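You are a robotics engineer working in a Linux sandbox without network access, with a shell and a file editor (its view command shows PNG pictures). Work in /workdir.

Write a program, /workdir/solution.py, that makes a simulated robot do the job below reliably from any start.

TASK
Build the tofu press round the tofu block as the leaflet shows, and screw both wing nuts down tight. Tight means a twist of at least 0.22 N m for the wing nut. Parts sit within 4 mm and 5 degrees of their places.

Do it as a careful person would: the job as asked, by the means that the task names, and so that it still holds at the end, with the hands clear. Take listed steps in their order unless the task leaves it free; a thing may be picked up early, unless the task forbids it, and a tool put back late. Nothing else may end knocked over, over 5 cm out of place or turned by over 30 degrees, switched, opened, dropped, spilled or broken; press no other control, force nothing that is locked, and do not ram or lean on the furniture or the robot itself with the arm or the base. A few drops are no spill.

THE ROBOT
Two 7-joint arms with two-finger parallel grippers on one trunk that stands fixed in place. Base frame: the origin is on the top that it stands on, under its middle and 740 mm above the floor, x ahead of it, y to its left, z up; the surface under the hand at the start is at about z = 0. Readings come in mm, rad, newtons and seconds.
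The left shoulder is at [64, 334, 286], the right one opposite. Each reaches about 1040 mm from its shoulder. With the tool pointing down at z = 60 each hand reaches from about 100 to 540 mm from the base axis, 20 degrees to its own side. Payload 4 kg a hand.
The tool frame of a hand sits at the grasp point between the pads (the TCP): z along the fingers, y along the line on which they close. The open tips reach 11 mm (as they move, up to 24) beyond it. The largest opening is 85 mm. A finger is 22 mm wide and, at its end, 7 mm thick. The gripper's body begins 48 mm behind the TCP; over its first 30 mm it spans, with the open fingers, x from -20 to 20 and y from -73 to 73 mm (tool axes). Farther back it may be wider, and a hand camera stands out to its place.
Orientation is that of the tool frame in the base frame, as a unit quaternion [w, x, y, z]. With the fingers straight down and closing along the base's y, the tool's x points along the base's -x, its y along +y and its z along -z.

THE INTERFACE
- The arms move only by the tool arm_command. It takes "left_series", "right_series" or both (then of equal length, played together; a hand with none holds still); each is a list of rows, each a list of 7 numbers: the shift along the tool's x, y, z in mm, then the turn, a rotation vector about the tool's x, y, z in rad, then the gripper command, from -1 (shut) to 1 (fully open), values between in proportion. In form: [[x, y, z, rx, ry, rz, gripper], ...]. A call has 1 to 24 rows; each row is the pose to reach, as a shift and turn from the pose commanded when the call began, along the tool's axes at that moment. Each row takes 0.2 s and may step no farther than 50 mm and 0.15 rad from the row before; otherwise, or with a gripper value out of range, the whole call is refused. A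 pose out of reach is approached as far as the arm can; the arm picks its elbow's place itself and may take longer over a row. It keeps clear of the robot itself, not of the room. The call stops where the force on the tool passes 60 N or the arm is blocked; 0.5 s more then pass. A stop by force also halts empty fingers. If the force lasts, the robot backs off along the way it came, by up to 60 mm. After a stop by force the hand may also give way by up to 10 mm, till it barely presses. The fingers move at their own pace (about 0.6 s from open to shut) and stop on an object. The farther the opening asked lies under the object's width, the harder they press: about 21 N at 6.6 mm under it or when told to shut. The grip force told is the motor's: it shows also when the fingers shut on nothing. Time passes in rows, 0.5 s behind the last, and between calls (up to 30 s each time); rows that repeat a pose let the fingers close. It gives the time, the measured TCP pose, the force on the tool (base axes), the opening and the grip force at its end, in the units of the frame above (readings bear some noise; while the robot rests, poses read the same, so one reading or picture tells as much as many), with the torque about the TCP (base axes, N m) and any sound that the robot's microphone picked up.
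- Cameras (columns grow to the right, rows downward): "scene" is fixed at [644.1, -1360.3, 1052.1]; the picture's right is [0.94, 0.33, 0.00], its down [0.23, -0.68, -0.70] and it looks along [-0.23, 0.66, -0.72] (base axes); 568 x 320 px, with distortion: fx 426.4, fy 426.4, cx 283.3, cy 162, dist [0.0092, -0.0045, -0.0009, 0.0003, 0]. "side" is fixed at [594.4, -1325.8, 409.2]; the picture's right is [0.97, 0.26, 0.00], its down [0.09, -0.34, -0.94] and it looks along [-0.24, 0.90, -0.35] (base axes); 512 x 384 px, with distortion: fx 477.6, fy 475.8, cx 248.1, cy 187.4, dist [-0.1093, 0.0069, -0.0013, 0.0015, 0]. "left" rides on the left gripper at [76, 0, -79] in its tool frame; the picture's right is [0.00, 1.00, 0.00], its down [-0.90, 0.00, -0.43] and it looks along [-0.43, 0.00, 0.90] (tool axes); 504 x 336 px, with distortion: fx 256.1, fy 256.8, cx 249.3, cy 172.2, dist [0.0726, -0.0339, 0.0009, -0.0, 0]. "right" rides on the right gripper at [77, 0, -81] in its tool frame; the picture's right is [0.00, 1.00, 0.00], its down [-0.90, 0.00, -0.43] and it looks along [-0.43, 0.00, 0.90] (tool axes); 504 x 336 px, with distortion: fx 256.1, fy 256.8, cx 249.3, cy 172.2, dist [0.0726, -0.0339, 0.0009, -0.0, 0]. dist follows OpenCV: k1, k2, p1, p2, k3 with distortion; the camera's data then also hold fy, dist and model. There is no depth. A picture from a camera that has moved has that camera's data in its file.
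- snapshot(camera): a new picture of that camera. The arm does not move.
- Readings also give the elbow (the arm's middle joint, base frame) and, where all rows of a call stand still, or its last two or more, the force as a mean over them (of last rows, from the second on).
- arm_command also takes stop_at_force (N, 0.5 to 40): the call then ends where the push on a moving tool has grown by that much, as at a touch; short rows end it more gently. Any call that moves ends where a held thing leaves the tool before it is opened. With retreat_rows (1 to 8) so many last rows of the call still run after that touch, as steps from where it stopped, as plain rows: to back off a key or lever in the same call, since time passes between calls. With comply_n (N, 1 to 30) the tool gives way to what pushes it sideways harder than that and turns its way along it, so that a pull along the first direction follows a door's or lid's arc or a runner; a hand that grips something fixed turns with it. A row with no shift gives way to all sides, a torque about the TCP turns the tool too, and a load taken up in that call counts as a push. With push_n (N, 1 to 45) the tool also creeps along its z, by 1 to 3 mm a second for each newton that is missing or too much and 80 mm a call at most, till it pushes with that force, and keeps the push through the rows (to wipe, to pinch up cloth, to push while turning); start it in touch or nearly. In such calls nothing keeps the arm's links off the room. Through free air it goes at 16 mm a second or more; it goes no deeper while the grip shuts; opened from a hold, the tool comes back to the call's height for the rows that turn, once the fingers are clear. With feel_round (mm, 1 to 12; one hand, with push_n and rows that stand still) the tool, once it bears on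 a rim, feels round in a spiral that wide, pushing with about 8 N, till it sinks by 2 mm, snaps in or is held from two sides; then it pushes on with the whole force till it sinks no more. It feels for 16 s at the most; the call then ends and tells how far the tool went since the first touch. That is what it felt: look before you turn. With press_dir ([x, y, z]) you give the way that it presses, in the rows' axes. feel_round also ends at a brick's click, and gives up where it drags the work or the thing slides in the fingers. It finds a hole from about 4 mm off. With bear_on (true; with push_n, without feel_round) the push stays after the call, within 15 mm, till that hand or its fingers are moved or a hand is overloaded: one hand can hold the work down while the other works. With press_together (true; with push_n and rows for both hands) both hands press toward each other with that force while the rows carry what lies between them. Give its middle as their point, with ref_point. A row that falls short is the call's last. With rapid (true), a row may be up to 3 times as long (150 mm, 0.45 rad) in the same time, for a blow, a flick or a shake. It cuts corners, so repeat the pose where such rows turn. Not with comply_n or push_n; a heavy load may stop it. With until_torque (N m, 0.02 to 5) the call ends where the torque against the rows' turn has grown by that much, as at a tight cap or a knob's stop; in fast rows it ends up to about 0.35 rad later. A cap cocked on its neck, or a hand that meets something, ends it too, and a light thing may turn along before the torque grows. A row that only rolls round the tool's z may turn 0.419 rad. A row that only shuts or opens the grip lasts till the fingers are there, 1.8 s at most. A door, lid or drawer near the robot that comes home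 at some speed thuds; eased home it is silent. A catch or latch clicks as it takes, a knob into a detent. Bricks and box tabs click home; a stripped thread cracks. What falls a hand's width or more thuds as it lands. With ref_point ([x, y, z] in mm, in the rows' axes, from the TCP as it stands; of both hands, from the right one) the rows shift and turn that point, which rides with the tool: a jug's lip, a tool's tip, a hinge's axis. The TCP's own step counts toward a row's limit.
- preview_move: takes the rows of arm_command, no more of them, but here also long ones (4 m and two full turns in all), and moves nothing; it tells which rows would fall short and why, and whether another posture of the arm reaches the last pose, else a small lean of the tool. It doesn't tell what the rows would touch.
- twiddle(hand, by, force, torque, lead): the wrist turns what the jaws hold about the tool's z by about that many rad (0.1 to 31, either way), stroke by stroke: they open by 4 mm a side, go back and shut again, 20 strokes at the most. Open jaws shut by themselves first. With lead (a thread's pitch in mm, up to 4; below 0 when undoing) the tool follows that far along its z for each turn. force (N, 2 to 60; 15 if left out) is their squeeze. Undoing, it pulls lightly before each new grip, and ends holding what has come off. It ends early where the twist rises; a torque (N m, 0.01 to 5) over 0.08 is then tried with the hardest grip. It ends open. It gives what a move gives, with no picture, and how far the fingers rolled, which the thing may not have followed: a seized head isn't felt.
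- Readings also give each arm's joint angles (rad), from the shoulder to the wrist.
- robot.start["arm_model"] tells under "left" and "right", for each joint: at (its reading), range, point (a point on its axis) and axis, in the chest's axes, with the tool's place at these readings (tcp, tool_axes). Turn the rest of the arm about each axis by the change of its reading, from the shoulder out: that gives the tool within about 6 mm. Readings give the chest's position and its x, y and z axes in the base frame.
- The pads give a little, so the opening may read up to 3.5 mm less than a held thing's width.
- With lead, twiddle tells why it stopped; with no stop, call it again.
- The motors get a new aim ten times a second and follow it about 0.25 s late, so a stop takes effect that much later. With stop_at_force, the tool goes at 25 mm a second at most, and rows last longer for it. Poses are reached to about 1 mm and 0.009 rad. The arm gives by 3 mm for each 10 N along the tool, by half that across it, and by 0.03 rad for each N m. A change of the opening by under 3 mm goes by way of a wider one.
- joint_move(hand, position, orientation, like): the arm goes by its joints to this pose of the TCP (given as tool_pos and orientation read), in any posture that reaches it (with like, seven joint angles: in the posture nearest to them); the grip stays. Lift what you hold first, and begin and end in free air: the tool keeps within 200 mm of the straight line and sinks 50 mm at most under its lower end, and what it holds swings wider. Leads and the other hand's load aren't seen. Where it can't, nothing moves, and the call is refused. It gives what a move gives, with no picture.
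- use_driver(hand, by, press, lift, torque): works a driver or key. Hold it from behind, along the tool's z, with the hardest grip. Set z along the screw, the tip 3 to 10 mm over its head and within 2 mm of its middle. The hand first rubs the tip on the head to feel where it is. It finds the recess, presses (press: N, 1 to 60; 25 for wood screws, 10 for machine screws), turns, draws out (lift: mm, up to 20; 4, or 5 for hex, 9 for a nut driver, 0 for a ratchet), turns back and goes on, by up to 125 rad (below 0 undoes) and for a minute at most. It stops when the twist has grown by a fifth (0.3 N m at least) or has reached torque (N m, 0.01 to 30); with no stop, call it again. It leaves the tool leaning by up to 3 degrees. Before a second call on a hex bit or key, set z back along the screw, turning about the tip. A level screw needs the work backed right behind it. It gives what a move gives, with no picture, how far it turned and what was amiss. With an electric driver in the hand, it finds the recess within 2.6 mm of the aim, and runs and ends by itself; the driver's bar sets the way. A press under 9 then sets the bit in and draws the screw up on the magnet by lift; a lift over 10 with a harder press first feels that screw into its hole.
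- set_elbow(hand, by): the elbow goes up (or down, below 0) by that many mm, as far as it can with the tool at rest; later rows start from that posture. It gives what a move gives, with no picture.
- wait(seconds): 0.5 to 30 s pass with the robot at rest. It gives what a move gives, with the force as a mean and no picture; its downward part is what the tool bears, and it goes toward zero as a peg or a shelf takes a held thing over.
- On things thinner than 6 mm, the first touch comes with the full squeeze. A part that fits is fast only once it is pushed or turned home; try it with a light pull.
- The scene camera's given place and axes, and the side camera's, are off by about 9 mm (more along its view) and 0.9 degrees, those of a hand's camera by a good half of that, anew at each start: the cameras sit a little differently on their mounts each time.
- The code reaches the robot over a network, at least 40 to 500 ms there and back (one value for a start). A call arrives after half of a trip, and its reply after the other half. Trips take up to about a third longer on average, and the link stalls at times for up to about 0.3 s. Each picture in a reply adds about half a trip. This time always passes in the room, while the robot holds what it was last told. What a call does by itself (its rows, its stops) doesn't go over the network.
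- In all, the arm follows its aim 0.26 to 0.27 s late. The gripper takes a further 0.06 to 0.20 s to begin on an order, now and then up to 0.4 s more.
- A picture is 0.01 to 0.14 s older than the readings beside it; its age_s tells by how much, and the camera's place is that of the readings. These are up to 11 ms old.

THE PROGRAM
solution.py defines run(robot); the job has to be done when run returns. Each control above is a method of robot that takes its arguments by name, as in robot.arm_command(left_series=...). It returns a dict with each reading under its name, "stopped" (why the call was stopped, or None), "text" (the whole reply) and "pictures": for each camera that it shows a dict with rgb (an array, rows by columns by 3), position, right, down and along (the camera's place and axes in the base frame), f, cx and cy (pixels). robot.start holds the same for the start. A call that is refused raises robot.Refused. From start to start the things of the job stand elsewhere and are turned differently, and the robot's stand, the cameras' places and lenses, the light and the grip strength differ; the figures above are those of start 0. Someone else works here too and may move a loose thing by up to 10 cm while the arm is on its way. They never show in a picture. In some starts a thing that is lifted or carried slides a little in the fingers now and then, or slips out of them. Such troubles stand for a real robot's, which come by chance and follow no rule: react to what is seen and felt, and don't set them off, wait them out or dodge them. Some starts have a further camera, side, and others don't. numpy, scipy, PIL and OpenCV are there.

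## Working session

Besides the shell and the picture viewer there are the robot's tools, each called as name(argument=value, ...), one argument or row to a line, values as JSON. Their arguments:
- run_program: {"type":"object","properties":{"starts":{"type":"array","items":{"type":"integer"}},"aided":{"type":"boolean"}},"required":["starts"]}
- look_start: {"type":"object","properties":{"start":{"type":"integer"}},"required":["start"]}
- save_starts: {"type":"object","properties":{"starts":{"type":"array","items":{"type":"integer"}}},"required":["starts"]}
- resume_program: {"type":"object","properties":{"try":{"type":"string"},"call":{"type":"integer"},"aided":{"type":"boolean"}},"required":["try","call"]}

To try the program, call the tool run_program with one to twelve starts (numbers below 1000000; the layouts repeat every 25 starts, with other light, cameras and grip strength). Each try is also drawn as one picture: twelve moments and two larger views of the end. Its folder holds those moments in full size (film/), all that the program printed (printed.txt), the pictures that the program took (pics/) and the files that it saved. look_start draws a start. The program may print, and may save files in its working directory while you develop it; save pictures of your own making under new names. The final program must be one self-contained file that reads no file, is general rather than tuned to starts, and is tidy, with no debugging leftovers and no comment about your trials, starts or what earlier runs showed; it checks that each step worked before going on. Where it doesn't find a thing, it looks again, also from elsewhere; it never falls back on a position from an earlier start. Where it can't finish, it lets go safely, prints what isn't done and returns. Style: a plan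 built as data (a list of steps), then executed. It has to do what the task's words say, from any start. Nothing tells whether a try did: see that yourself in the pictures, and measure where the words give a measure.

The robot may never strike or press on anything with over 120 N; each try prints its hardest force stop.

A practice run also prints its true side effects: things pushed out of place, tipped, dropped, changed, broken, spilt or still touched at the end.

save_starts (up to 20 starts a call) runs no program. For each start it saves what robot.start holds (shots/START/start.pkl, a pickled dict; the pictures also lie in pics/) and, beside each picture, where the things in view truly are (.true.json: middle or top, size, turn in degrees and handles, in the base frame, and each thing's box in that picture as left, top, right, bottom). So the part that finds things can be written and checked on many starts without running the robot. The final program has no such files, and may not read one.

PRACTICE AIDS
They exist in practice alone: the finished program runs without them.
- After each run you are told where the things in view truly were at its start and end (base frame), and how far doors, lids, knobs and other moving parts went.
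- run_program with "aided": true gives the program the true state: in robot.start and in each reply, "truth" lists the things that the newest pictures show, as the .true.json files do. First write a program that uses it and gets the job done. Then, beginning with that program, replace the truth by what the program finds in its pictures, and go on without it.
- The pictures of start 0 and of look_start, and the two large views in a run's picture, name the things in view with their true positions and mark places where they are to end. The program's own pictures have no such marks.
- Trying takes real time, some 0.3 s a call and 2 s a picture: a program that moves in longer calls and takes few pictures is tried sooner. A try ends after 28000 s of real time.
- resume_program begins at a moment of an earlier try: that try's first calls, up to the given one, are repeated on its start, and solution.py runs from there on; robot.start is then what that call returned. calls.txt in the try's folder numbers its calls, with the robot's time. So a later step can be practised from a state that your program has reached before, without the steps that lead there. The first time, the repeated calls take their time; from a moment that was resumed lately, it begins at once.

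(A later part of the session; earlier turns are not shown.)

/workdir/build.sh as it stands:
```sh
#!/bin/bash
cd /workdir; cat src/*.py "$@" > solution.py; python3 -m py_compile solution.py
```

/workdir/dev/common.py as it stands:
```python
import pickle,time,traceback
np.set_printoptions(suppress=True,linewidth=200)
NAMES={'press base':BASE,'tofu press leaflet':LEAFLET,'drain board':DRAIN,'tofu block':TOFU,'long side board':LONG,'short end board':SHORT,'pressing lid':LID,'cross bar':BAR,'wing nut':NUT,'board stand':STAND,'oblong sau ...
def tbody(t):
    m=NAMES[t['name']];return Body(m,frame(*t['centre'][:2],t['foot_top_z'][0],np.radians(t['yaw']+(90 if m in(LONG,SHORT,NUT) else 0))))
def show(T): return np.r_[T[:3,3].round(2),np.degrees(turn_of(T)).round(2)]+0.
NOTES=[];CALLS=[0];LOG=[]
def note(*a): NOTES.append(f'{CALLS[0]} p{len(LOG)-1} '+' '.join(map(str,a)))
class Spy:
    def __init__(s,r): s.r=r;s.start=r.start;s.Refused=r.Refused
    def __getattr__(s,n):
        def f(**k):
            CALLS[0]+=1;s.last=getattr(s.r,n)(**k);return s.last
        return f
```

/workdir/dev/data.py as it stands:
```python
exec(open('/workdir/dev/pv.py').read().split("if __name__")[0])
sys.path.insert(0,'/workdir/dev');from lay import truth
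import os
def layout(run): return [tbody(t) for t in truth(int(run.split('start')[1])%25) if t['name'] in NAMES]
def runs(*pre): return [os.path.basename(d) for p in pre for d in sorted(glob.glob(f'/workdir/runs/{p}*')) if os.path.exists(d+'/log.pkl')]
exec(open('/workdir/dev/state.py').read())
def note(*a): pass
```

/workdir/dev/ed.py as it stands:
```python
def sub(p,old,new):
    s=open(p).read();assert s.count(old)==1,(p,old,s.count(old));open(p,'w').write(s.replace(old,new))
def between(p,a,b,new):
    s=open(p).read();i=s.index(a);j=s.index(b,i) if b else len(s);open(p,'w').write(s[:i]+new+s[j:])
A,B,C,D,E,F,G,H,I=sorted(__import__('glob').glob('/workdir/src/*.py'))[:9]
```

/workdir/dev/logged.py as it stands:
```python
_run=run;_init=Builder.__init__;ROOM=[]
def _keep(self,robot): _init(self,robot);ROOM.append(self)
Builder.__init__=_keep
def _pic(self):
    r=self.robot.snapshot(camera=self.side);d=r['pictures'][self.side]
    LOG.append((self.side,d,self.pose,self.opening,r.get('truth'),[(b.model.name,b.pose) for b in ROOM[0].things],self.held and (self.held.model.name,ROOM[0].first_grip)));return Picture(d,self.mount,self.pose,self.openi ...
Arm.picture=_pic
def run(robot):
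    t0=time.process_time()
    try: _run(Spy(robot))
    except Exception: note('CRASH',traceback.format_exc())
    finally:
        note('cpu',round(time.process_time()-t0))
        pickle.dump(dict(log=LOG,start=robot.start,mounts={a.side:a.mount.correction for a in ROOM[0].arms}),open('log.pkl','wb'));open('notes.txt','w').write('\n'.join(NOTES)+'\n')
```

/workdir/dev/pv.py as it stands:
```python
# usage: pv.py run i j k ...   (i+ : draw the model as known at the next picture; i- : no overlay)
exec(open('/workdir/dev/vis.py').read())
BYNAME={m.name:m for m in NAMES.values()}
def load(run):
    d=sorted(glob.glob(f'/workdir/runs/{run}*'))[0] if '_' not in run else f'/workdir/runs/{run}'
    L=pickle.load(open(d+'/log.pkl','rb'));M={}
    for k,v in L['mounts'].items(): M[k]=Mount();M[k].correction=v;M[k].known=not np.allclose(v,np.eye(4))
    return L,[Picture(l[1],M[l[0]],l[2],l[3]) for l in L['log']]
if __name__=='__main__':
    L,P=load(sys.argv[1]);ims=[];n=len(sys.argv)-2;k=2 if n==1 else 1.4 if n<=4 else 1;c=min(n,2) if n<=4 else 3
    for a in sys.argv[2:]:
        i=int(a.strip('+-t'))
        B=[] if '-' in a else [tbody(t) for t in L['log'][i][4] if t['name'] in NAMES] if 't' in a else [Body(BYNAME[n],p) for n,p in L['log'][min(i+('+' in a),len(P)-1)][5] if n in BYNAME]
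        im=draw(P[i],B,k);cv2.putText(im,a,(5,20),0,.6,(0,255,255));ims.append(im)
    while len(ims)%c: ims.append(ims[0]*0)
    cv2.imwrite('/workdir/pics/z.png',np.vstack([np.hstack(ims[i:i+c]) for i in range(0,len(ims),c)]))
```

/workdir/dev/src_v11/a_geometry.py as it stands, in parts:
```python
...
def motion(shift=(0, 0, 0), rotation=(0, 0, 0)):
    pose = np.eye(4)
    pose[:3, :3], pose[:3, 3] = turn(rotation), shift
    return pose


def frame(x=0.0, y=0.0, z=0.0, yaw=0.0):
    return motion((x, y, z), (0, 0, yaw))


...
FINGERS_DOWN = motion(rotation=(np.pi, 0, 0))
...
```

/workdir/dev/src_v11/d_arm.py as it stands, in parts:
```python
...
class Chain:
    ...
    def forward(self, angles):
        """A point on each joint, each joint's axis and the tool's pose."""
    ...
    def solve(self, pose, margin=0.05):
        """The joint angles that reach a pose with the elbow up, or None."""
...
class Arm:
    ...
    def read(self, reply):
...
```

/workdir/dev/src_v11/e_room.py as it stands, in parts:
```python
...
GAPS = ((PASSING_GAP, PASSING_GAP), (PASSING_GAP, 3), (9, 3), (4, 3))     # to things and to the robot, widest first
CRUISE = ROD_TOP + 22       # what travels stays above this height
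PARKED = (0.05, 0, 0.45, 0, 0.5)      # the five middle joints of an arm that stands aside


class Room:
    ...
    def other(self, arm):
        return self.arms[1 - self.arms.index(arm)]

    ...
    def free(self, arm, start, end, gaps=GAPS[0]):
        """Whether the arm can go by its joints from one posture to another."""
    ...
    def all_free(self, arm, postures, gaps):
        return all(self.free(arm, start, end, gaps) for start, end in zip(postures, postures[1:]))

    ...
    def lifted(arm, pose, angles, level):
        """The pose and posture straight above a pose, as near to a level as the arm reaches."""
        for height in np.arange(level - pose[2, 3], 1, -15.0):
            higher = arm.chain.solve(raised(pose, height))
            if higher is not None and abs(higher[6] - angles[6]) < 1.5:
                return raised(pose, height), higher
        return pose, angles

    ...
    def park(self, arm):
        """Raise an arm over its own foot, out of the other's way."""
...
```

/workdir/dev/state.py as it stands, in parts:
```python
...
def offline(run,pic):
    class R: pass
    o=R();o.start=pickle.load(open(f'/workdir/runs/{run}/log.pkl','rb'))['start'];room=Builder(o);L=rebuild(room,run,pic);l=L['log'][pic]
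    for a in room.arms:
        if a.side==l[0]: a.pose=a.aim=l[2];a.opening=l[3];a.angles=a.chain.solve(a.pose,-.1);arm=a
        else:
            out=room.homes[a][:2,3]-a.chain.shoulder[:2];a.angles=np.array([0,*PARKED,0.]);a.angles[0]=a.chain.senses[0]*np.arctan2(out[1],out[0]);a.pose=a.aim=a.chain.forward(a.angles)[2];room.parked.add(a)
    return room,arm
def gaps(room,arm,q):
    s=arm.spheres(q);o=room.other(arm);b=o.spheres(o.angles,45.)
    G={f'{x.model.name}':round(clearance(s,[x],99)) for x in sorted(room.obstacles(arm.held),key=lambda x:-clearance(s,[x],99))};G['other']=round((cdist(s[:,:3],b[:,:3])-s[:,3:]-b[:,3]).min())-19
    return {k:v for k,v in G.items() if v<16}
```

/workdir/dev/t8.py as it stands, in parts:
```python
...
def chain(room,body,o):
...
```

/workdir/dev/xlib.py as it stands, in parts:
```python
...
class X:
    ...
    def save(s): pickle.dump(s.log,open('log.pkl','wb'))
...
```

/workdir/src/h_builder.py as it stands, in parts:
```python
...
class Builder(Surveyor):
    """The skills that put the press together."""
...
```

run_program(
  starts=[1002,1008,1009,1010,1013,1017,1021,1022],
)

```text
start 1002: the program ran to its end; ended at 890 s after 266 calls; force stops 0; side effects: none; picture: runs/045_start1002/film.png
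truly, at the start (base frame, mm): drain board middle [280.0, 259.0, 8.0], turned -161.0 degrees; tofu block middle [350.0, -562.0, 22.0], turned -19.0 degrees; long side board middle [366.0, -351.0, 43.0], turned -4.0 degrees; long side board middle [413.0, -355.0, 43.0], turned -4.0 degrees; short end board middle [270.0, -344.0, 40.0], turned -4.0 degrees; short end board middle [318.0, -348.0, 40.0], turned -4.0 degrees; pressing lid middle [186.0, -337.0, 20.0], turned -94.0 degrees; cross bar middle [339.0, 115.0, 8.0], turned 10.0 degrees; wing nut middle [196.0, -151.0, 11.0], turned -129.0 degrees; wing nut middle [217.0, 4.0, 11.0], turned -166.0 degrees; press base middle [370.0, -100.0, 71.0], turned -90.0 degrees; tofu press leaflet middle [580.0, -64.0, 133.0], turned -92.0 degrees; oblong saucer middle [350.0, -562.0, 5.0], turned -16.0 degrees; board stand middle [342.0, -349.0, 8.0], turned -94.0 degrees
truly, at the end (base frame, mm): drain board middle [280.0, 259.0, 8.0], turned -161.0 degrees; tofu block middle [350.0, -562.0, 22.0], turned -19.0 degrees; long side board middle [366.0, -351.0, 43.0], turned -4.0 degrees; long side board middle [413.0, -355.0, 43.0], turned -4.0 degrees; short end board middle [270.0, -344.0, 40.0], turned -4.0 degrees; short end board middle [318.0, -348.0, 40.0], turned -4.0 degrees; pressing lid middle [186.0, -337.0, 20.0], turned -94.0 degrees; cross bar middle [339.0, 115.0, 8.0], turned 10.0 degrees; wing nut middle [26.0, -125.0, 11.0], turned 92.0 degrees; wing nut middle [217.0, 4.0, 11.0], turned -166.0 degrees
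0 feel 1 tilt 125 roll 0 hand 143 clasp 46.2 -> 0
1 feel 0 tilt 97 roll -11 hand 143 clasp 45.6 TROUBLE the wing nut slipped out of the fingers
2 feel 1 tilt 99 roll -12 hand 143 clasp 45.7 -> 0
3 lay TROUBLE the right arm has no free way to stand aside
4 lay TROUBLE the right arm has no free way to stand aside
5 lay TROUBLE the right arm has no free way to stand aside

start 1008: the program ran to its end; ended at 1199 s after 327 calls; force stops 0; side effects: none; picture: runs/045_start1008/film.png
truly, at the start (base frame, mm): drain board middle [112.0, 78.0, 8.0], turned -74.0 degrees; tofu block middle [394.0, -510.0, 18.0], turned -50.0 degrees; long side board middle [560.0, -271.0, 43.0], turned 55.0 degrees; long side board middle [588.0, -231.0, 43.0], turned 55.0 degrees; short end board middle [505.0, -349.0, 40.0], turned 55.0 degrees; short end board middle [533.0, -310.0, 40.0], turned 55.0 degrees; pressing lid middle [268.0, -361.0, 20.0], turned -59.0 degrees; cross bar middle [200.0, -25.0, 8.0], turned 44.0 degrees; wing nut middle [176.0, -143.0, 11.0], turned 9.0 degrees; wing nut middle [288.0, -243.0, 11.0], turned -89.0 degrees; tofu press leaflet middle [527.0, 92.0, 133.0], turned -37.0 degrees; oblong saucer middle [619.0, -463.0, 5.0], turned 45.0 degrees; press base middle [368.0, -127.0, 71.0], turned -45.0 degrees; board stand middle [547.0, -290.0, 8.0], turned -35.0 degrees
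truly, at the end (base frame, mm): drain board middle [112.0, 78.0, 8.0], turned -74.0 degrees; tofu block middle [394.0, -510.0, 18.0], turned -50.0 degrees; long side board middle [560.0, -271.0, 43.0], turned 55.0 degrees; long side board middle [588.0, -231.0, 43.0], turned 55.0 degrees; short end board middle [505.0, -349.0, 40.0], turned 55.0 degrees; short end board middle [533.0, -310.0, 40.0], turned 55.0 degrees; pressing lid middle [268.0, -361.0, 20.0], turned -59.0 degrees; cross bar middle [200.0, -25.0, 8.0], turned 44.0 degrees; wing nut middle [176.0, -143.0, 11.0], turned 9.0 degrees; wing nut middle [880.0, -391.0, 8.0], turned -4.0 degrees
0 lay TROUBLE the wing nut does not show under the hand
1 feel 0 tilt 126 roll 1 hand 143 clasp 46.0 -> 0
2 feel 1 tilt 126 roll -0 hand 143 clasp 46.1 -> 0
3 feel 0 tilt 97 roll 11 TROUBLE the wing nut slipped out of the fingers
4 feel 1 tilt 98 roll 10 TROUBLE the wing nut had to be drawn into the open first
5 feel 0 tilt 98 roll -13 TROUBLE the wing nut had to be drawn into the open first

start 1009: the program ran to its end; ended at 1595 s after 449 calls; force stops 0; side effects: none; picture: runs/045_start1009/film.png
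truly, at the start (base frame, mm): drain board middle [107.0, -94.0, 8.0], turned -120.0 degrees; tofu block middle [763.0, -616.0, 18.0], turned 67.0 degrees; long side board middle [553.0, -411.0, 43.0], turned 47.0 degrees; long side board middle [586.0, -377.0, 43.0], turned 47.0 degrees; short end board middle [487.0, -481.0, 40.0], turned 47.0 degrees; short end board middle [520.0, -446.0, 40.0], turned 47.0 degrees; pressing lid middle [325.0, -410.0, 20.0], turned 48.0 degrees; cross bar middle [248.0, -129.0, 8.0], turned 47.0 degrees; wing nut middle [295.0, -289.0, 11.0], turned 129.0 degrees; wing nut middle [203.0, -296.0, 11.0], turned 77.0 degrees; tofu press leaflet middle [587.0, -113.0, 133.0], turned -45.0 degrees; press base middle [403.0, -233.0, 71.0], turned -45.0 degrees; board stand middle [537.0, -429.0, 8.0], turned -43.0 degrees; oblong saucer middle [654.0, -569.0, 5.0], turned 45.0 degrees
truly, at the end (base frame, mm): drain board middle [107.0, -94.0, 8.0], turned -120.0 degrees; tofu block middle [763.0, -616.0, 18.0], turned 67.0 degrees; long side board middle [553.0, -411.0, 43.0], turned 47.0 degrees; long side board middle [586.0, -377.0, 43.0], turned 47.0 degrees; short end board middle [487.0, -481.0, 40.0], turned 47.0 degrees; short end board middle [520.0, -446.0, 40.0], turned 47.0 degrees; pressing lid middle [325.0, -410.0, 20.0], turned 48.0 degrees; cross bar middle [248.0, -129.0, 8.0], turned 47.0 degrees; wing nut middle [181.0, 202.0, 8.0], turned 114.0 degrees; wing nut middle [203.0, -296.0, 11.0], turned 77.0 degrees
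0 feel 1 tilt 98 roll -11 hand 143 clasp 45.7 -> 0
1 feel 0 tilt 98 roll -11 hand 143 clasp 45.9 -> 0
2 lay TROUBLE the wing nut does not show under the hand
3 feel 0 tilt 98 roll 12 hand 143 clasp 45.7 -> 0
4 feel 1 tilt 125 roll -0 hand 143 clasp 46.3 -> 0
5 feel 0 tilt 99 roll -11 TROUBLE the fingers did not close properly on the wing nut

start 1010: the program ran to its end; ended at 677 s after 244 calls; force stops 0; side effects: none; picture: runs/045_start1010/film.png
truly, at the start (base frame, mm): drain board middle [239.0, 39.0, 8.0], turned 50.0 degrees; tofu block middle [734.0, -558.0, 22.0], turned 59.0 degrees; long side board middle [585.0, -410.0, 43.0], turned 46.0 degrees; long side board middle [618.0, -375.0, 43.0], turned 46.0 degrees; short end board middle [518.0, -479.0, 40.0], turned 46.0 degrees; short end board middle [551.0, -444.0, 40.0], turned 46.0 degrees; pressing lid middle [341.0, -489.0, 20.0], turned 121.0 degrees; cross bar middle [281.0, -111.0, 8.0], turned 48.0 degrees; wing nut middle [165.0, -224.0, 11.0], turned 81.0 degrees; wing nut middle [242.0, -347.0, 11.0], turned 63.0 degrees; press base middle [403.0, -233.0, 71.0], turned -45.0 degrees; tofu press leaflet middle [640.0, -110.0, 133.0], turned -44.0 degrees; board stand middle [568.0, -427.0, 8.0], turned -44.0 degrees; oblong saucer middle [734.0, -558.0, 5.0], turned 62.0 degrees
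truly, at the end (base frame, mm): drain board middle [239.0, 39.0, 8.0], turned 50.0 degrees; tofu block middle [734.0, -558.0, 22.0], turned 59.0 degrees; long side board middle [585.0, -410.0, 43.0], turned 46.0 degrees; long side board middle [618.0, -375.0, 43.0], turned 46.0 degrees; short end board middle [518.0, -479.0, 40.0], turned 46.0 degrees; short end board middle [551.0, -444.0, 40.0], turned 46.0 degrees; pressing lid middle [341.0, -489.0, 20.0], turned 121.0 degrees; cross bar middle [281.0, -111.0, 8.0], turned 48.0 degrees; wing nut middle [881.0, -292.0, 8.0], turned 146.0 degrees; wing nut middle [242.0, -347.0, 11.0], turned 63.0 degrees
0 feel 1 tilt 126 roll -0 TROUBLE the wing nut slipped out of the fingers
1 feel 0 tilt 107 roll -13 hand 143 clasp 45.8 TROUBLE the right arm has no free way
2 feel 1 tilt 107 roll -13 hand 143 clasp 45.9 TROUBLE the right arm has no free way
3 feel 0 tilt 107 roll -13 hand 143 clasp 46.1 TROUBLE the right arm has no free way
4 feel 1 tilt 107 roll -13 hand 143 clasp 46.1 TROUBLE the right arm has no free way
5 feel 0 tilt 107 roll -13 hand 143 clasp 46.1 TROUBLE the right arm has no free way

start 1013: the program ran to its end; ended at 952 s after 253 calls; force stops 0; side effects: none; picture: runs/045_start1013/film.png
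truly, at the start (base frame, mm): drain board middle [390.0, 306.0, 8.0], turned -19.0 degrees; tofu block middle [394.0, -435.0, 22.0], turned -9.0 degrees; long side board middle [302.0, -254.0, 43.0], turned 0.0 degrees; long side board middle [350.0, -254.0, 43.0], turned 0.0 degrees; short end board middle [206.0, -254.0, 40.0], turned 0.0 degrees; short end board middle [254.0, -254.0, 40.0], turned 0.0 degrees; pressing lid middle [141.0, 50.0, 20.0], turned 159.0 degrees; cross bar middle [340.0, 180.0, 8.0], turned 2.0 degrees; wing nut middle [281.0, 280.0, 11.0], turned 129.0 degrees; wing nut middle [240.0, 83.0, 11.0], turned 113.0 degrees; tofu press leaflet middle [586.0, -67.0, 133.0], turned -94.0 degrees; board stand middle [278.0, -254.0, 8.0], turned -90.0 degrees; press base middle [370.0, 0.0, 71.0], turned -90.0 degrees; oblong saucer middle [394.0, -435.0, 5.0], turned -6.0 degrees
truly, at the end (base frame, mm): drain board middle [394.0, 313.0, 8.0], turned -25.0 degrees; tofu block middle [394.0, -435.0, 22.0], turned -9.0 degrees; long side board middle [302.0, -254.0, 43.0], turned 0.0 degrees; long side board middle [350.0, -254.0, 43.0], turned 0.0 degrees; short end board middle [206.0, -254.0, 40.0], turned 0.0 degrees; short end board middle [254.0, -254.0, 40.0], turned 0.0 degrees; pressing lid middle [141.0, 50.0, 20.0], turned 159.0 degrees; cross bar middle [340.0, 180.0, 8.0], turned 2.0 degrees; wing nut middle [511.0, 449.0, 8.0], turned 149.0 degrees; wing nut middle [240.0, 83.0, 11.0], turned 113.0 degrees
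0 lay TROUBLE the wing nut slipped out of the fingers
1 feel 0 tilt 100 roll -12 TROUBLE the fingers did not close properly on the wing nut
2 feel 1 tilt 100 roll -12 TROUBLE the wing nut is not where it was
3 feel 0 tilt 99 roll -10 TROUBLE the wing nut had to be drawn into the open first
4 feel 1 tilt 100 roll -12 hand 143 clasp 45.8 -> 0
5 feel 0 tilt 99 roll 12 TROUBLE the fingers did not close properly on the wing nut

start 1017: the program ran to its end; ended at 521 s after 148 calls; force stops 0; side effects: none; picture: runs/045_start1017/film.png
truly, at the start (base frame, mm): drain board middle [205.0, -40.0, 8.0], turned 63.0 degrees; tofu block middle [649.0, -619.0, 22.0], turned 70.0 degrees; long side board middle [628.0, -337.0, 43.0], turned 44.0 degrees; long side board middle [662.0, -303.0, 43.0], turned 44.0 degrees; short end board middle [559.0, -403.0, 40.0], turned 44.0 degrees; short end board middle [593.0, -370.0, 40.0], turned 44.0 degrees; pressing lid middle [283.0, -376.0, 20.0], turned -111.0 degrees; cross bar middle [284.0, -117.0, 8.0], turned -129.0 degrees; wing nut middle [271.0, -254.0, 11.0], turned -37.0 degrees; wing nut middle [164.0, -310.0, 11.0], turned -156.0 degrees; tofu press leaflet middle [568.0, -11.0, 133.0], turned -46.0 degrees; press base middle [403.0, -233.0, 71.0], turned -45.0 degrees; board stand middle [610.0, -353.0, 8.0], turned -46.0 degrees; oblong saucer middle [649.0, -619.0, 5.0], turned 73.0 degrees
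truly, at the end (base frame, mm): drain board middle [205.0, -40.0, 8.0], turned 63.0 degrees; tofu block middle [649.0, -619.0, 22.0], turned 70.0 degrees; long side board middle [628.0, -337.0, 43.0], turned 44.0 degrees; long side board middle [662.0, -303.0, 43.0], turned 44.0 degrees; short end board middle [559.0, -403.0, 40.0], turned 44.0 degrees; short end board middle [593.0, -370.0, 40.0], turned 44.0 degrees; pressing lid middle [283.0, -376.0, 20.0], turned -111.0 degrees; cross bar middle [284.0, -117.0, 8.0], turned -129.0 degrees; wing nut middle [257.0, -265.0, 11.0], turned -39.0 degrees; wing nut middle [164.0, -310.0, 11.0], turned -156.0 degrees
0 lay TROUBLE the left arm has no free way
1 lay TROUBLE the wing nut does not show under the hand
2 lay TROUBLE the wing nut had to be drawn into the open first
3 lay TROUBLE the wing nut had to be drawn into the open first
4 lay TROUBLE the left arm has no free way
5 lay TROUBLE the left arm has no free way

start 1021: the program ran to its end; ended at 441 s after 135 calls; force stops 0; side effects: none; picture: runs/045_start1021/film.png
truly, at the start (base frame, mm): drain board middle [145.0, 116.0, 8.0], turned -3.0 degrees; tofu block middle [381.0, -432.0, 18.0], turned -32.0 degrees; long side board middle [546.0, -290.0, 43.0], turned 46.0 degrees; long side board middle [579.0, -255.0, 43.0], turned 46.0 degrees; short end board middle [479.0, -359.0, 40.0], turned 46.0 degrees; short end board middle [512.0, -324.0, 40.0], turned 46.0 degrees; pressing lid middle [275.0, -309.0, 20.0], turned 67.0 degrees; cross bar middle [194.0, -51.0, 8.0], turned -140.0 degrees; wing nut middle [208.0, -146.0, 11.0], turned -76.0 degrees; wing nut middle [135.0, -187.0, 11.0], turned -131.0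 degrees; press base middle [368.0, -127.0, 71.0], turned -45.0 degrees; tofu press leaflet middle [579.0, -30.0, 133.0], turned -48.0 degrees; oblong saucer middle [619.0, -463.0, 5.0], turned 45.0 degrees; board stand middle [529.0, -307.0, 8.0], turned -44.0 degrees
truly, at the end (base frame, mm): drain board middle [145.0, 116.0, 8.0], turned -3.0 degrees; tofu block middle [381.0, -432.0, 18.0], turned -32.0 degrees; long side board middle [546.0, -290.0, 43.0], turned 46.0 degrees; long side board middle [579.0, -255.0, 43.0], turned 46.0 degrees; short end board middle [479.0, -359.0, 40.0], turned 46.0 degrees; short end board middle [512.0, -324.0, 40.0], turned 46.0 degrees; pressing lid middle [275.0, -309.0, 20.0], turned 67.0 degrees; cross bar middle [194.0, -51.0, 8.0], turned -140.0 degrees; wing nut middle [208.0, -146.0, 11.0], turned -76.0 degrees; wing nut middle [0.0, -184.0, 11.0], turned -92.0 degrees
0 feel 1 tilt 124 roll -1 hand 143 clasp 46.2 -> 0
1 lay TROUBLE the right arm has no free way to stand aside
2 lay TROUBLE the right arm has no free way to stand aside
3 lay TROUBLE the right arm has no free way to stand aside
4 lay TROUBLE the right arm has no free way to stand aside
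5 lay TROUBLE the right arm has no free way to stand aside

start 1022: the program ran to its end; ended at 1313 s after 412 calls; force stops 0; side effects: none; picture: runs/045_start1022/film.png
truly, at the start (base frame, mm): drain board middle [248.0, 68.0, 8.0], turned 31.0 degrees; tofu block middle [709.0, -486.0, 22.0], turned 70.0 degrees; long side board middle [545.0, -359.0, 43.0], turned 42.0 degrees; long side board middle [581.0, -327.0, 43.0], turned 42.0 degrees; short end board middle [474.0, -424.0, 40.0], turned 42.0 degrees; short end board middle [510.0, -391.0, 40.0], turned 42.0 degrees; pressing lid middle [168.0, -194.0, 20.0], turned 154.0 degrees; cross bar middle [210.0, -116.0, 8.0], turned -47.0 degrees; wing nut middle [377.0, -301.0, 11.0], turned 92.0 degrees; wing nut middle [346.0, -410.0, 11.0], turned -153.0 degrees; tofu press leaflet middle [621.0, 22.0, 133.0], turned -45.0 degrees; press base middle [403.0, -163.0, 71.0], turned -45.0 degrees; board stand middle [528.0, -375.0, 8.0], turned -48.0 degrees; oblong saucer middle [709.0, -486.0, 5.0], turned 73.0 degrees
truly, at the end (base frame, mm): drain board middle [248.0, 68.0, 8.0], turned 31.0 degrees; tofu block middle [709.0, -486.0, 22.0], turned 70.0 degrees; long side board middle [545.0, -359.0, 43.0], turned 42.0 degrees; long side board middle [581.0, -327.0, 43.0], turned 42.0 degrees; short end board middle [474.0, -424.0, 40.0], turned 42.0 degrees; short end board middle [510.0, -391.0, 40.0], turned 42.0 degrees; pressing lid middle [168.0, -194.0, 20.0], turned 154.0 degrees; cross bar middle [210.0, -116.0, 8.0], turned -47.0 degrees; wing nut middle [377.0, -301.0, 11.0], turned 92.0 degrees; wing nut middle [713.0, -272.0, 11.0], turned -179.0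 degrees
0 feel 1 tilt 125 roll -1 hand 143 clasp 46.0 TROUBLE the wing nut slipped out of the fingers
1 feel 0 tilt 98 roll -11 hand 143 clasp 46.0 -> 0
2 lay TROUBLE the wing nut does not show under the hand
3 feel 0 tilt 126 roll 3 hand 143 clasp 46.0 -> 0
4 feel 1 tilt 97 roll -14 hand 143 clasp 45.8 -> 0
5 feel 0 tilt 125 roll 1 hand 143 clasp 45.8 -> 0
```

```bash
cd /workdir; for s in 1002 1021 1010 1022; do echo == $s; grep -m1 -B12 -E "TROUBLE.*(stand aside|slipped)" runs/045_start$s/notes.txt | cut -c1-140 | tail -9; done; grep -m1 "stand aside" runs/045_start1002/notes.txt; grep -m1 -B4 "no free way" runs/045_start1010/notes.txt;  grep -m1 -B4 "no free way" runs/045_start1017/notes.txt | cut -c1-140
```

```text
== 1002
160 p41 NOTE fallen wing nut [ 227.87 -118.58    9.57] 99 2.3 0.97
166 p44 NOTE fallen wing nut [ 228.01 -118.2     8.82] 97 2.3 0.96
169 p45   recognise wing nut False []
169 p45  grasp right 4.3 60L 46
174 p46  near 0.85
176 p46  shut 45.6 [0.7 1.  4.1]
177 p47  near 0.86
182 p47   !! stopped in row 1 (right hand): the held thing left the tool; the commanded pose is now the measured one [] [-0.1 -0.2 -0.8]
182 p47 TROUBLE the wing nut slipped out of the fingers
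== 1021
84 p23  grasp left 5.3 86L 46
89 p24  near 0.76
92 p24  shut 46.2 [-0.4  0.7  2.5]
93 p25  near 0.77
102 p27  slip [-0.03 -0.14  0.11 -0.03  0.01 -0.01] 0.82 0.85 46.2
105 p27   peck [-0.01 -0.62  0.66  0.    0.1  -0.02] [-0.5  0.1  0.1] the force 
124 p30 NOTE fallen wing nut [  -0.19 -183.8    -0.64] 0 2.07 0.8
134 p33 NOTE fallen wing nut [  -0.24 -183.9    -0.61] 1 2.15 0.86
134 p33 TROUBLE the right arm has no free way to stand aside
== 1010
69 p20 NOTE fallen wing nut [ 881.41 -292.82   12.39] 124 2.47 0.99
77 p23 NOTE fallen wing nut [ 880.3  -293.88   13.84] 126 2.38 0.96
80 p24   recognise wing nut False []
80 p24  grasp right 5.7 89 46
85 p25  near 0.86
88 p25  shut 46.1 [-0.3  0.2  3.7]
89 p26  near 0.81
90 p26   !! stopped in row 6 (right hand): the held thing left the tool; the commanded pose is now the measured one [] [ 0.5 -0.5  0.2]
90 p26 TROUBLE the wing nut slipped out of the fingers
== 1022
53 p15 NOTE fallen wing nut [ 411.5  -588.17   14.46] 125 2.28 0.92
59 p18 NOTE fallen wing nut [ 411.56 -588.19   14.05] 125 2.25 0.92
62 p19   recognise wing nut False []
62 p19  grasp right 5.2 87L 46
67 p20  near 0.87
70 p20  shut 46.0 [-0.4 -0.5  3.1]
71 p21  near 0.85
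74 p21   !! stopped (right hand): the held thing left the tool; the commanded pose is now the measured one [] [-0.4  0.  -0.4]
74 p21 TROUBLE the wing nut slipped out of the fingers
265 p64 TROUBLE the right arm has no free way to stand aside
112 p33  grasp right 5.9 70L 46
117 p34  near 0.76
119 p34  shut 45.8 [0.6 0.3 1.1]
120 p35  near 0.71
121 p35 TROUBLE the right arm has no free way
37 p12  grasp left 6.9 22 46
42 p13  near 0.92
44 p13  shut 46.0 [ 0.  -1.4 -0.6]
45 p14  near 0.89
46 p14 TROUBLE the left arm has no free way
```

```bash
cd /workdir && cat > /tmp/c.py <<'E'
exec(open('/workdir/dev/data.py').read())
from PIL import Image
im=Image.new("RGB",(1600,400))
for i,(r,p) in enumerate([(1010,26),(1022,21),(1021,25),(1013,None)]):
    L=pickle.load(open(f'/workdir/runs/045_start{r}/log.pkl','rb'))['log']
    if p is None: p=[int(l.split()[1][1:])+1 for l in open(f'/workdir/runs/045_start{r}/notes.txt') if 'shut 45.8' in l][-1]
    im.paste(Image.fromarray(L[p][1]['rgb']).crop((175,160,335,320)).resize((400,400),Image.LANCZOS).point(lambda v:min(255,int(255*(v/255)**.6))),(i*400,0))
im.save('/workdir/pics/s45.png')
for r,p in((1002,64),(1021,33),(1010,35),(1017,14)):
    room,arm=offline(f'045_start{r}',p);print(r,arm.side,show(arm.pose),arm.angles,[a.chain.shoulder.round() for a in room.arms]);print('  ',arm.angles is not None and gaps(room,arm,arm.angles))
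E
OMP_NUM_THREADS=1 python /tmp/c.py
```

```text
1002 right [ -29.1  -126.4   185.6    -2.67  165.5     0.17] [2.25573872 0.08703611 0.         2.25748198 0.24194381 0.96798116 0.76379415] [array([  60., -330.,  286.]), array([ 60., 330., 286.])]
   {}
1021 right [ -44.7  -155.5   187.3    47.22  159.26   -5.86] [2.2307967  0.11150209 0.         2.22021242 0.09521068 1.04892902 0.27667854] [array([  60., -330.,  286.]), array([ 60., 330., 286.])]
   {}
1010 right [ 871.2  -304.9    24.    -71.08  127.23   24.  ] [-0.1883039   1.45593976  0.          0.31830912 -0.65443572  1.19129658 -1.73934361] [array([  60., -330.,  286.]), array([ 60., 330., 286.])]
   {'wing nut': 1}
1017 left [ 266.9  -259.6    29.9   -71.33  142.5    13.81] [1.37309323 1.2494494  0.         0.65373121 0.29031911 1.50599128 0.78214891] [array([  60., -330.,  286.]), array([ 60., 330., 286.])]
   {'wing nut': 0}
```

View /workdir/pics/s45.png

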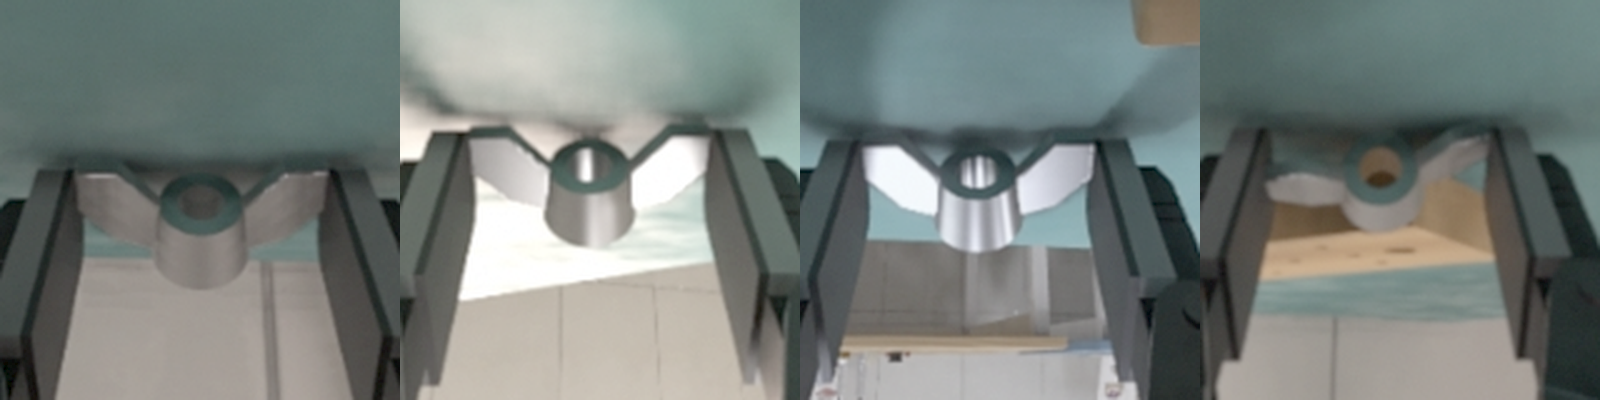

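```bash
cd /workdir && cat > /tmp/c.py <<'E'
exec(open('/workdir/dev/data.py').read())
for r,p in((1002,64),(1021,33)):
    room,arm=offline(f'045_start{r}',p)
    outward = room.homes[arm][:2, 3] - arm.chain.shoulder[:2]
    heading = arm.chain.senses[0] * np.arctan2(outward[1], outward[0])
    for level in (186,300,420):
        top,first=room.lifted(arm,arm.pose,arm.angles,level);end=np.array([heading,*PARKED,np.clip(first[6],-2,2)])
        print(r,level,top[2,3].round(),first.round(2),end.round(2))
        for middle in ([], [np.append(first[0], end[1:])], [np.append(end[0], first[1:])]):
            Q=[first,*middle,end];print('   ',room.all_free(arm,Q,GAPS[3]),[[(round(s,1),g) for s in np.linspace(0,1,9) if (g:=gaps(room,arm,a+s*(b-a)))] for a,b in zip(Q,Q[1:])])
E
OMP_NUM_THREADS=1 python /tmp/c.py | cut -c1-330; grep -c refused runs/045_start10{02,21}/notes.txt; sed -n '128,136p' runs/045_start1021/calls.txt
```

```text
1002 186 186.0 [2.26 0.09 0.   2.26 0.24 0.97 0.76] [-0.53  0.05  0.    0.45  0.    0.5   0.76]
    False [[(np.float64(0.1), {'trunk': -51}), (np.float64(0.2), {'trunk': -15})]]
    False [[], [(np.float64(0.1), {'trunk': -22}), (np.float64(0.2), {'trunk': -20}), (np.float64(0.4), {'other': -17}), (np.float64(0.5), {'other': -17})]]
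    False [[(np.float64(0.1), {'trunk': 7}), (np.float64(0.2), {'trunk': 1})], []]
1002 300 300.0 [ 2.26 -0.08  0.    2.    0.2   1.39  0.87] [-0.53  0.05  0.    0.45  0.    0.5   0.87]
    False [[(np.float64(0.1), {'trunk': -37}), (np.float64(0.2), {'trunk': -18})]]
    False [[], [(np.float64(0.1), {'trunk': -23}), (np.float64(0.2), {'trunk': -24}), (np.float64(0.4), {'other': -15}), (np.float64(0.5), {'other': -18})]]
    False [[(np.float64(0.1), {'trunk': 7}), (np.float64(0.2), {'trunk': 1})], []]
1002 420 420.0 [ 2.26 -0.13  0.    1.64  0.2   1.78  0.94] [-0.53  0.05  0.    0.45  0.    0.5   0.94]
    False [[(np.float64(0.1), {'trunk': -22}), (np.float64(0.2), {'trunk': -24})]]
    False [[], [(np.float64(0.1), {'trunk': -22}), (np.float64(0.2), {'trunk': -23}), (np.float64(0.4), {'other': -16}), (np.float64(0.5), {'other': -17}), (np.float64(0.6), {'other': 11})]]
    False [[(np.float64(0.1), {'trunk': 7}), (np.float64(0.2), {'trunk': 1})], []]
1021 186 187.0 [2.23 0.11 0.   2.22 0.1  1.05 0.28] [-0.61  0.05  0.    0.45  0.    0.5   0.28]
    False [[(np.float64(0.1), {'trunk': -48}), (np.float64(0.2), {'trunk': -2})]]
    False [[(np.float64(0.6), {'wall': -1})], [(np.float64(0.1), {'trunk': -23}), (np.float64(0.2), {'trunk': -2}), (np.float64(0.4), {'other': -17}), (np.float64(0.5), {'other': -17})]]
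    False [[(np.float64(0.1), {'trunk': -15}), (np.float64(0.2), {'trunk': -12})], []]
1021 300 300.0 [ 2.23 -0.05  0.    1.97  0.08  1.46  0.32] [-0.61  0.05  0.    0.45  0.    0.5   0.32]
    False [[(np.float64(0.1), {'trunk': -38}), (np.float64(0.2), {'trunk': -3})]]
    False [[], [(np.float64(0.1), {'trunk': -24}), (np.float64(0.2), {'trunk': -6}), (np.float64(0.4), {'other': -18}), (np.float64(0.5), {'other': -18})]]
    False [[(np.float64(0.1), {'trunk': -15}), (np.float64(0.2), {'trunk': -12})], []]
1021 420 420.0 [ 2.23 -0.09  0.    1.62  0.09  1.86  0.35] [-0.61  0.05  0.    0.45  0.    0.5   0.35]
    False [[(np.float64(0.1), {'trunk': -24}), (np.float64(0.2), {'trunk': -7})]]
    False [[], [(np.float64(0.1), {'trunk': -24}), (np.float64(0.2), {'trunk': -9}), (np.float64(0.4), {'other': -18}), (np.float64(0.5), {'other': -17})]]
    False [[(np.float64(0.1), {'trunk': -15}), (np.float64(0.2), {'trunk': -12})], []]
runs/045_start1002/notes.txt:0
runs/045_start1021/notes.txt:1
128 411.4 s arm_command
129 412.9 s joint_move
130 416.6 s joint_move
131 418.1 s joint_move
132 419.9 s arm_command
133 420.0 s snapshot
134 440.9 s arm_command
```

```bash
cd /workdir && python - <<'E'
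exec(open('dev/ed.py').read())
sub(E,'''PARKED = (0.05, 0, 0.45, 0, 0.5)      # the five middle joints of an arm that stands aside
''','''PARKED = (0.05, 0, 0.45, 0, 0.5)      # the five middle joints of an arm that stands aside
TUCKED = (-0.35, 0, 1.8, 0, 1.7)      # the same with the hand drawn in, to get past the trunk
''')
sub(E,'''            for middle in ([], [np.append(first[0], end[1:])], [np.append(end[0], first[1:])]):
''','''            tucked = [np.array([posture[0], *TUCKED, end[6]]) for posture in (first, end)]
            for middle in ([], [np.append(first[0], end[1:])], [np.append(end[0], first[1:])], tucked):
''')
E
./build.sh dev/common.py dev/logged.py
cat > dev/t12.py <<'E'
# offline: can an arm stand aside from any free viewing pose?
exec(open('/workdir/dev/data.py').read())
def one(run):
    room,_=offline(run,22);rng=np.random.default_rng(0);n=bad=tuck=0;t0=time.time()
    home={a:np.array([a.chain.senses[0]*np.arctan2(*(room.homes[a][:2,3]-a.chain.shoulder[:2])[::-1]),*PARKED,0.]) for a in room.arms}
    while n<40:
        for a in room.arms: a.angles=home[a];a.pose=a.aim=a.chain.forward(a.angles)[2];a.opening=85
        arm=room.arms[rng.integers(2)];s=room.spots[rng.integers(len(room.spots))]
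        if n%2 and s[0]>120: continue
        pose=frame(*s[:2]+rng.normal(0,40,2),rng.uniform(60,260),rng.uniform(0,7))@FINGERS_DOWN@motion(rotation=(0,rng.uniform(-.7,.9),0));q=arm.chain.solve(pose,.1)
        if q is None or not room.free(arm,q,q): continue
        n+=1;arm.angles,arm.pose,arm.aim=q,pose,pose;room.parked={room.other(arm)};arm.line=lambda*a,**k:1;S=[];room.swing=lambda a,e:S.append(e)
        try: room.park(arm);tuck+=len(S)==3
        except Trouble: bad+=1;print('  ',run,arm.side,pose[:3,3].round(),q.round(1),flush=True)
    print(run,n,'tuck',tuck,'bad',bad,round(time.time()-t0),flush=True)
from multiprocessing import Pool
Pool(2).map(one,runs('034')[:8],1)
E
OMP_NUM_THREADS=1 timeout 500 python dev/t12.py
cat > /tmp/c.py <<'E'
exec(open('/workdir/dev/data.py').read())
for r,p in((1002,64),(1021,33)):
    room,arm=offline(f'045_start{r}',p);arm.line=lambda*a,**k:1;S=[];room.swing=lambda a,e:S.append(e);room.park(arm);print(np.round(S,2),[arm.chain.forward(q)[2][:3,3].round() for q in S])
E
OMP_NUM_THREADS=1 python /tmp/c.py
```

```text
   034_start603 left [-158.  -67.  148.] [ 2.1  0.6  0.   1.6  0.1  1.  -2.5]
   034_start602 left [ -51. -101.  195.] [2.2 0.7 0.  1.5 0.6 1.4 0.8]
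   034_start603 left [-213. -158.   86.] [2.1 0.8 0.  1.4 0.1 0.9 1.5]
034_start602 40 tuck 13 bad 1 12
   034_start608 left [-140.  -16.  148.] [ 2.1  0.5  0.   1.8  0.1  0.9 -2.6]
   034_start603 left [ -3. 173. 238.] [2.3 0.1 0.  2.1 0.2 1.3 0.3]
   034_start603 left [ -81. -220.  142.] [ 2.1  1.   0.   1.   0.6  1.5 -2.2]
   034_start608 left [-182.  -12.  145.] [ 2.2  0.8  0.   1.3 -0.   1.5 -0. ]
   034_start608 right [-100.  141.  189.] [2.2 0.4 0.  1.9 0.9 0.7 1.4]
   034_start603 left [-178.  -44.   79.] [ 2.2  0.8  0.   1.5  0.1  1.2 -2.8]
   034_start603 left [-262.    0.  183.] [ 2.1  0.3  0.   2.2 -1.1  0.5 -1.4]
   034_start603 left [-187.  -17.  192.] [2.2 0.4 0.  1.7 0.  1.  0.4]
   034_start608 left [-195. -107.   86.] [2.2 0.7 0.  1.6 0.1 0.8 1.5]
   034_start608 left [ -62. -169.  142.] [ 2.1  0.9  0.   1.3  0.6  1.4 -2.3]
   034_start603 left [-260.  -14.  183.] [ 2.3  0.9  0.   1.  -0.1  1.8 -0.1]
   034_start608 left [-169.   34.  192.] [2.2 0.3 0.  1.9 0.  1.  0.3]
   034_start603 left [-170. -101.  231.] [ 2.3  0.7  0.   1.3  0.4  1.5 -2.2]
   034_start608 left [-242.   37.  183.] [ 2.3  0.8  0.   1.3 -0.1  1.6 -0.2]
   034_start603 left [-207.  -47.  109.] [ 2.3  0.7  0.   1.5  0.2  1.2 -2.7]
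   034_start608 left [-152.  -50.  231.] [ 2.4  0.5  0.   1.5  0.4  1.4 -2.3]
   034_start603 left [ -99. -180.  235.] [2.1 0.9 0.  0.8 0.5 1.8 0.8]
   034_start603 left [-105.  -43.  254.] [ 2.2  0.6  0.   1.3  0.2  1.7 -2.7]
   034_start603 left [-239.  -91.  240.] [ 2.2  0.6  0.   1.3 -0.   1.3 -0.4]
   034_start603 left [-94.  43. 227.] [2.3 0.4 0.  1.7 0.3 1.4 0.5]
034_start603 40 tuck 5 bad 14 84
   034_start608 left [-189.    4.  109.] [ 2.3  0.7  0.   1.7  0.2  1.1 -2.7]
   034_start608 left [ -81. -129.  235.] [2.1 0.8 0.  1.1 0.4 1.7 0.7]
   034_start609 left [-163. -177.  141.] [ 2.4  0.9  0.   1.4  0.8  1.2 -2.2]
   034_start608 left [-220.  -40.  240.] [ 2.2  0.5  0.   1.5 -0.   1.2 -0.4]
   034_start608 left [-76.  94. 227.] [2.4 0.3 0.  1.9 0.3 1.4 0.5]
   034_start609 left [-262.  -11.  183.] [ 2.3  0.9  0.   1.  -0.1  1.8 -0.1]
   034_start609 left [-156.   -4.  240.] [ 2.1  0.3  0.   1.7 -0.   1.2 -0.4]
   034_start609 left [-117. -153.  175.] [2.3 0.7 0.  1.5 0.7 1.2 1. ]
   034_start608 left [-175.   23.  158.] [ 2.2  0.3  0.   2.  -0.   0.8 -2.4]
034_start608 40 tuck 5 bad 13 95
034_start609 40 tuck 17 bad 4 23
   034_start610 left [-186.  -97.  148.] [ 2.1  0.6  0.   1.5  0.1  1.1 -2.6]
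   034_start612 left [-191.  -38.  226.] [ 2.1  0.4  0.   1.7 -0.1  1.  -2.1]
   034_start612 left [-133. -147.  156.] [ 2.1  0.6  0.   1.5  0.3  1.  -1.7]
   034_start610 left [ -89. -106.  156.] [ 2.1  0.5  0.   1.8  0.3  0.9 -1.7]
   034_start612 left [-194. -180.  106.] [ 2.2  0.7  0.   1.5  0.4  0.8 -1.4]
   034_start612 left [-120.  -65.  177.] [ 2.1  0.4  0.   1.8  0.1  0.8 -1. ]
   034_start610 left [-212. -160.   86.] [2.1 0.8 0.  1.4 0.1 0.9 1.5]
   034_start610 left [-30. 143. 238.] [2.3 0.2 0.  2.  0.2 1.4 0.3]
   034_start610 left [ -79. -222.  142.] [ 2.1  1.   0.   1.   0.6  1.5 -2.2]
   034_start612 left [-285. -228.   86.] [2.2 1.  0.  0.9 0.1 1.2 1.5]
   034_start612 left [-74. 103. 238.] [2.3 0.3 0.  1.9 0.2 1.4 0.3]
   034_start612 right [-113.   66.  160.] [ 2.4  0.4  0.   2.4  1.7  0.7 -2.6]
   034_start610 left [-173.  -66.  115.] [ 2.2  0.8  0.   1.4  0.2  1.3 -2.8]
   034_start610 left [-261.   -2.  183.] [ 2.1  0.3  0.   2.2 -1.1  0.5 -1.4]
   034_start612 left [-196.  -69.  131.] [ 2.1  0.5  0.   1.8 -0.   0.7  0.2]
   034_start610 left [-186.  -19.  192.] [2.2 0.4 0.  1.7 0.  1.  0.4]
   034_start610 left [-121. -128.  167.] [ 2.1  0.4  0.   2.   0.5  0.4 -0.9]
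   034_start612 left [-246. -134.  115.] [ 2.2  1.   0.   0.8  0.1  1.6 -2.8]
   034_start612 right [-86.  90. 182.] [ 2.1  0.4  0.   1.8  0.4  1.  -1.8]
034_start612 40 tuck 12 bad 10 40
034_start613 40 tuck 11 bad 0 4
   034_start610 left [-206.  -48.  109.] [ 2.3  0.7  0.   1.5  0.2  1.2 -2.7]
   034_start617 left [-186.  -45.  253.] [2.2 0.6 0.  1.3 0.  1.6 0.2]
   034_start610 left [ -98. -182.  235.] [2.1 0.9 0.  0.8 0.5 1.8 0.8]
034_start610 40 tuck 5 bad 11 54
   034_start617 left [-265.    2.  183.] [ 2.1  0.3  0.   2.2 -1.1  0.5 -1.4]
   034_start617 left [-262.  -11.  183.] [ 2.3  0.9  0.   1.  -0.1  1.8 -0.1]
   034_start617 left [-213.  -60.  240.] [ 2.2  0.5  0.   1.4 -0.   1.3 -0.4]
   034_start617 left [-230. -126.  188.] [ 2.1  0.6  0.   1.3 -0.   1.2  2.1]
   034_start617 left [-167.    2.  158.] [ 2.1  0.4  0.   1.9 -0.   0.8 -2.3]
034_start617 40 tuck 9 bad 6 29
[[ 2.26 -0.35  0.    1.8   0.    1.7   0.76]
 [-0.53 -0.35  0.    1.8   0.    1.7   0.76]
 [-0.53  0.05  0.    0.45  0.    0.5   0.76]] [array([ -46., -203.,  409.]), array([ 203., -412.,  409.]), array([ 434., -546., 1149.])]
[[ 2.23 -0.35  0.    1.8   0.    1.7   0.28]
 [-0.61 -0.35  0.    1.8   0.    1.7   0.28]
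 [-0.61  0.05  0.    0.45  0.    0.5   0.28]] [array([ -42., -200.,  409.]), array([ 197., -423.,  409.]), array([ 416., -575., 1149.])]
```

```bash
cd /workdir && cat > /tmp/c.py <<'E'
exec(open('/workdir/dev/data.py').read())
for run in runs('034','036','038','041','042'):
    L=pickle.load(open(f'/workdir/runs/{run}/log.pkl','rb'))
    class R: start=L['start']
    room=Builder(R);A={a.side:a for a in room.arms}
    Q=[(i,l[0][0],round(float(q[0]),2)) for i,l in enumerate(L['log']) if (q:=A[l[0]].chain.solve(l[2],-.1)) is not None and q[0]>1.75]
    if Q: print(run,Q)
print([a.chain.senses[0] for a in room.arms],room.arms[0].chain.range[0])
E
OMP_NUM_THREADS=1 python /tmp/c.py
```

```text
034_start609 [(11, 'r', 1.93)]
034_start620 [(11, 'r', 2.14)]
034_start623 [(15, 'r', 2.1)]
036_start700 [(14, 'r', 1.96)]
038_start819 [(10, 'r', 2.09)]
038_start820 [(13, 'r', 1.97)]
041_start350 [(9, 'r', 2.17)]
041_start351 [(82, 'r', 1.93)]
042_start362 [(13, 'r', 2.09), (15, 'r', 1.98), (17, 'r', 1.95), (18, 'r', 2.55)]
[np.float64(1.0), np.float64(-1.0)] [-3.05433  3.05433]
```

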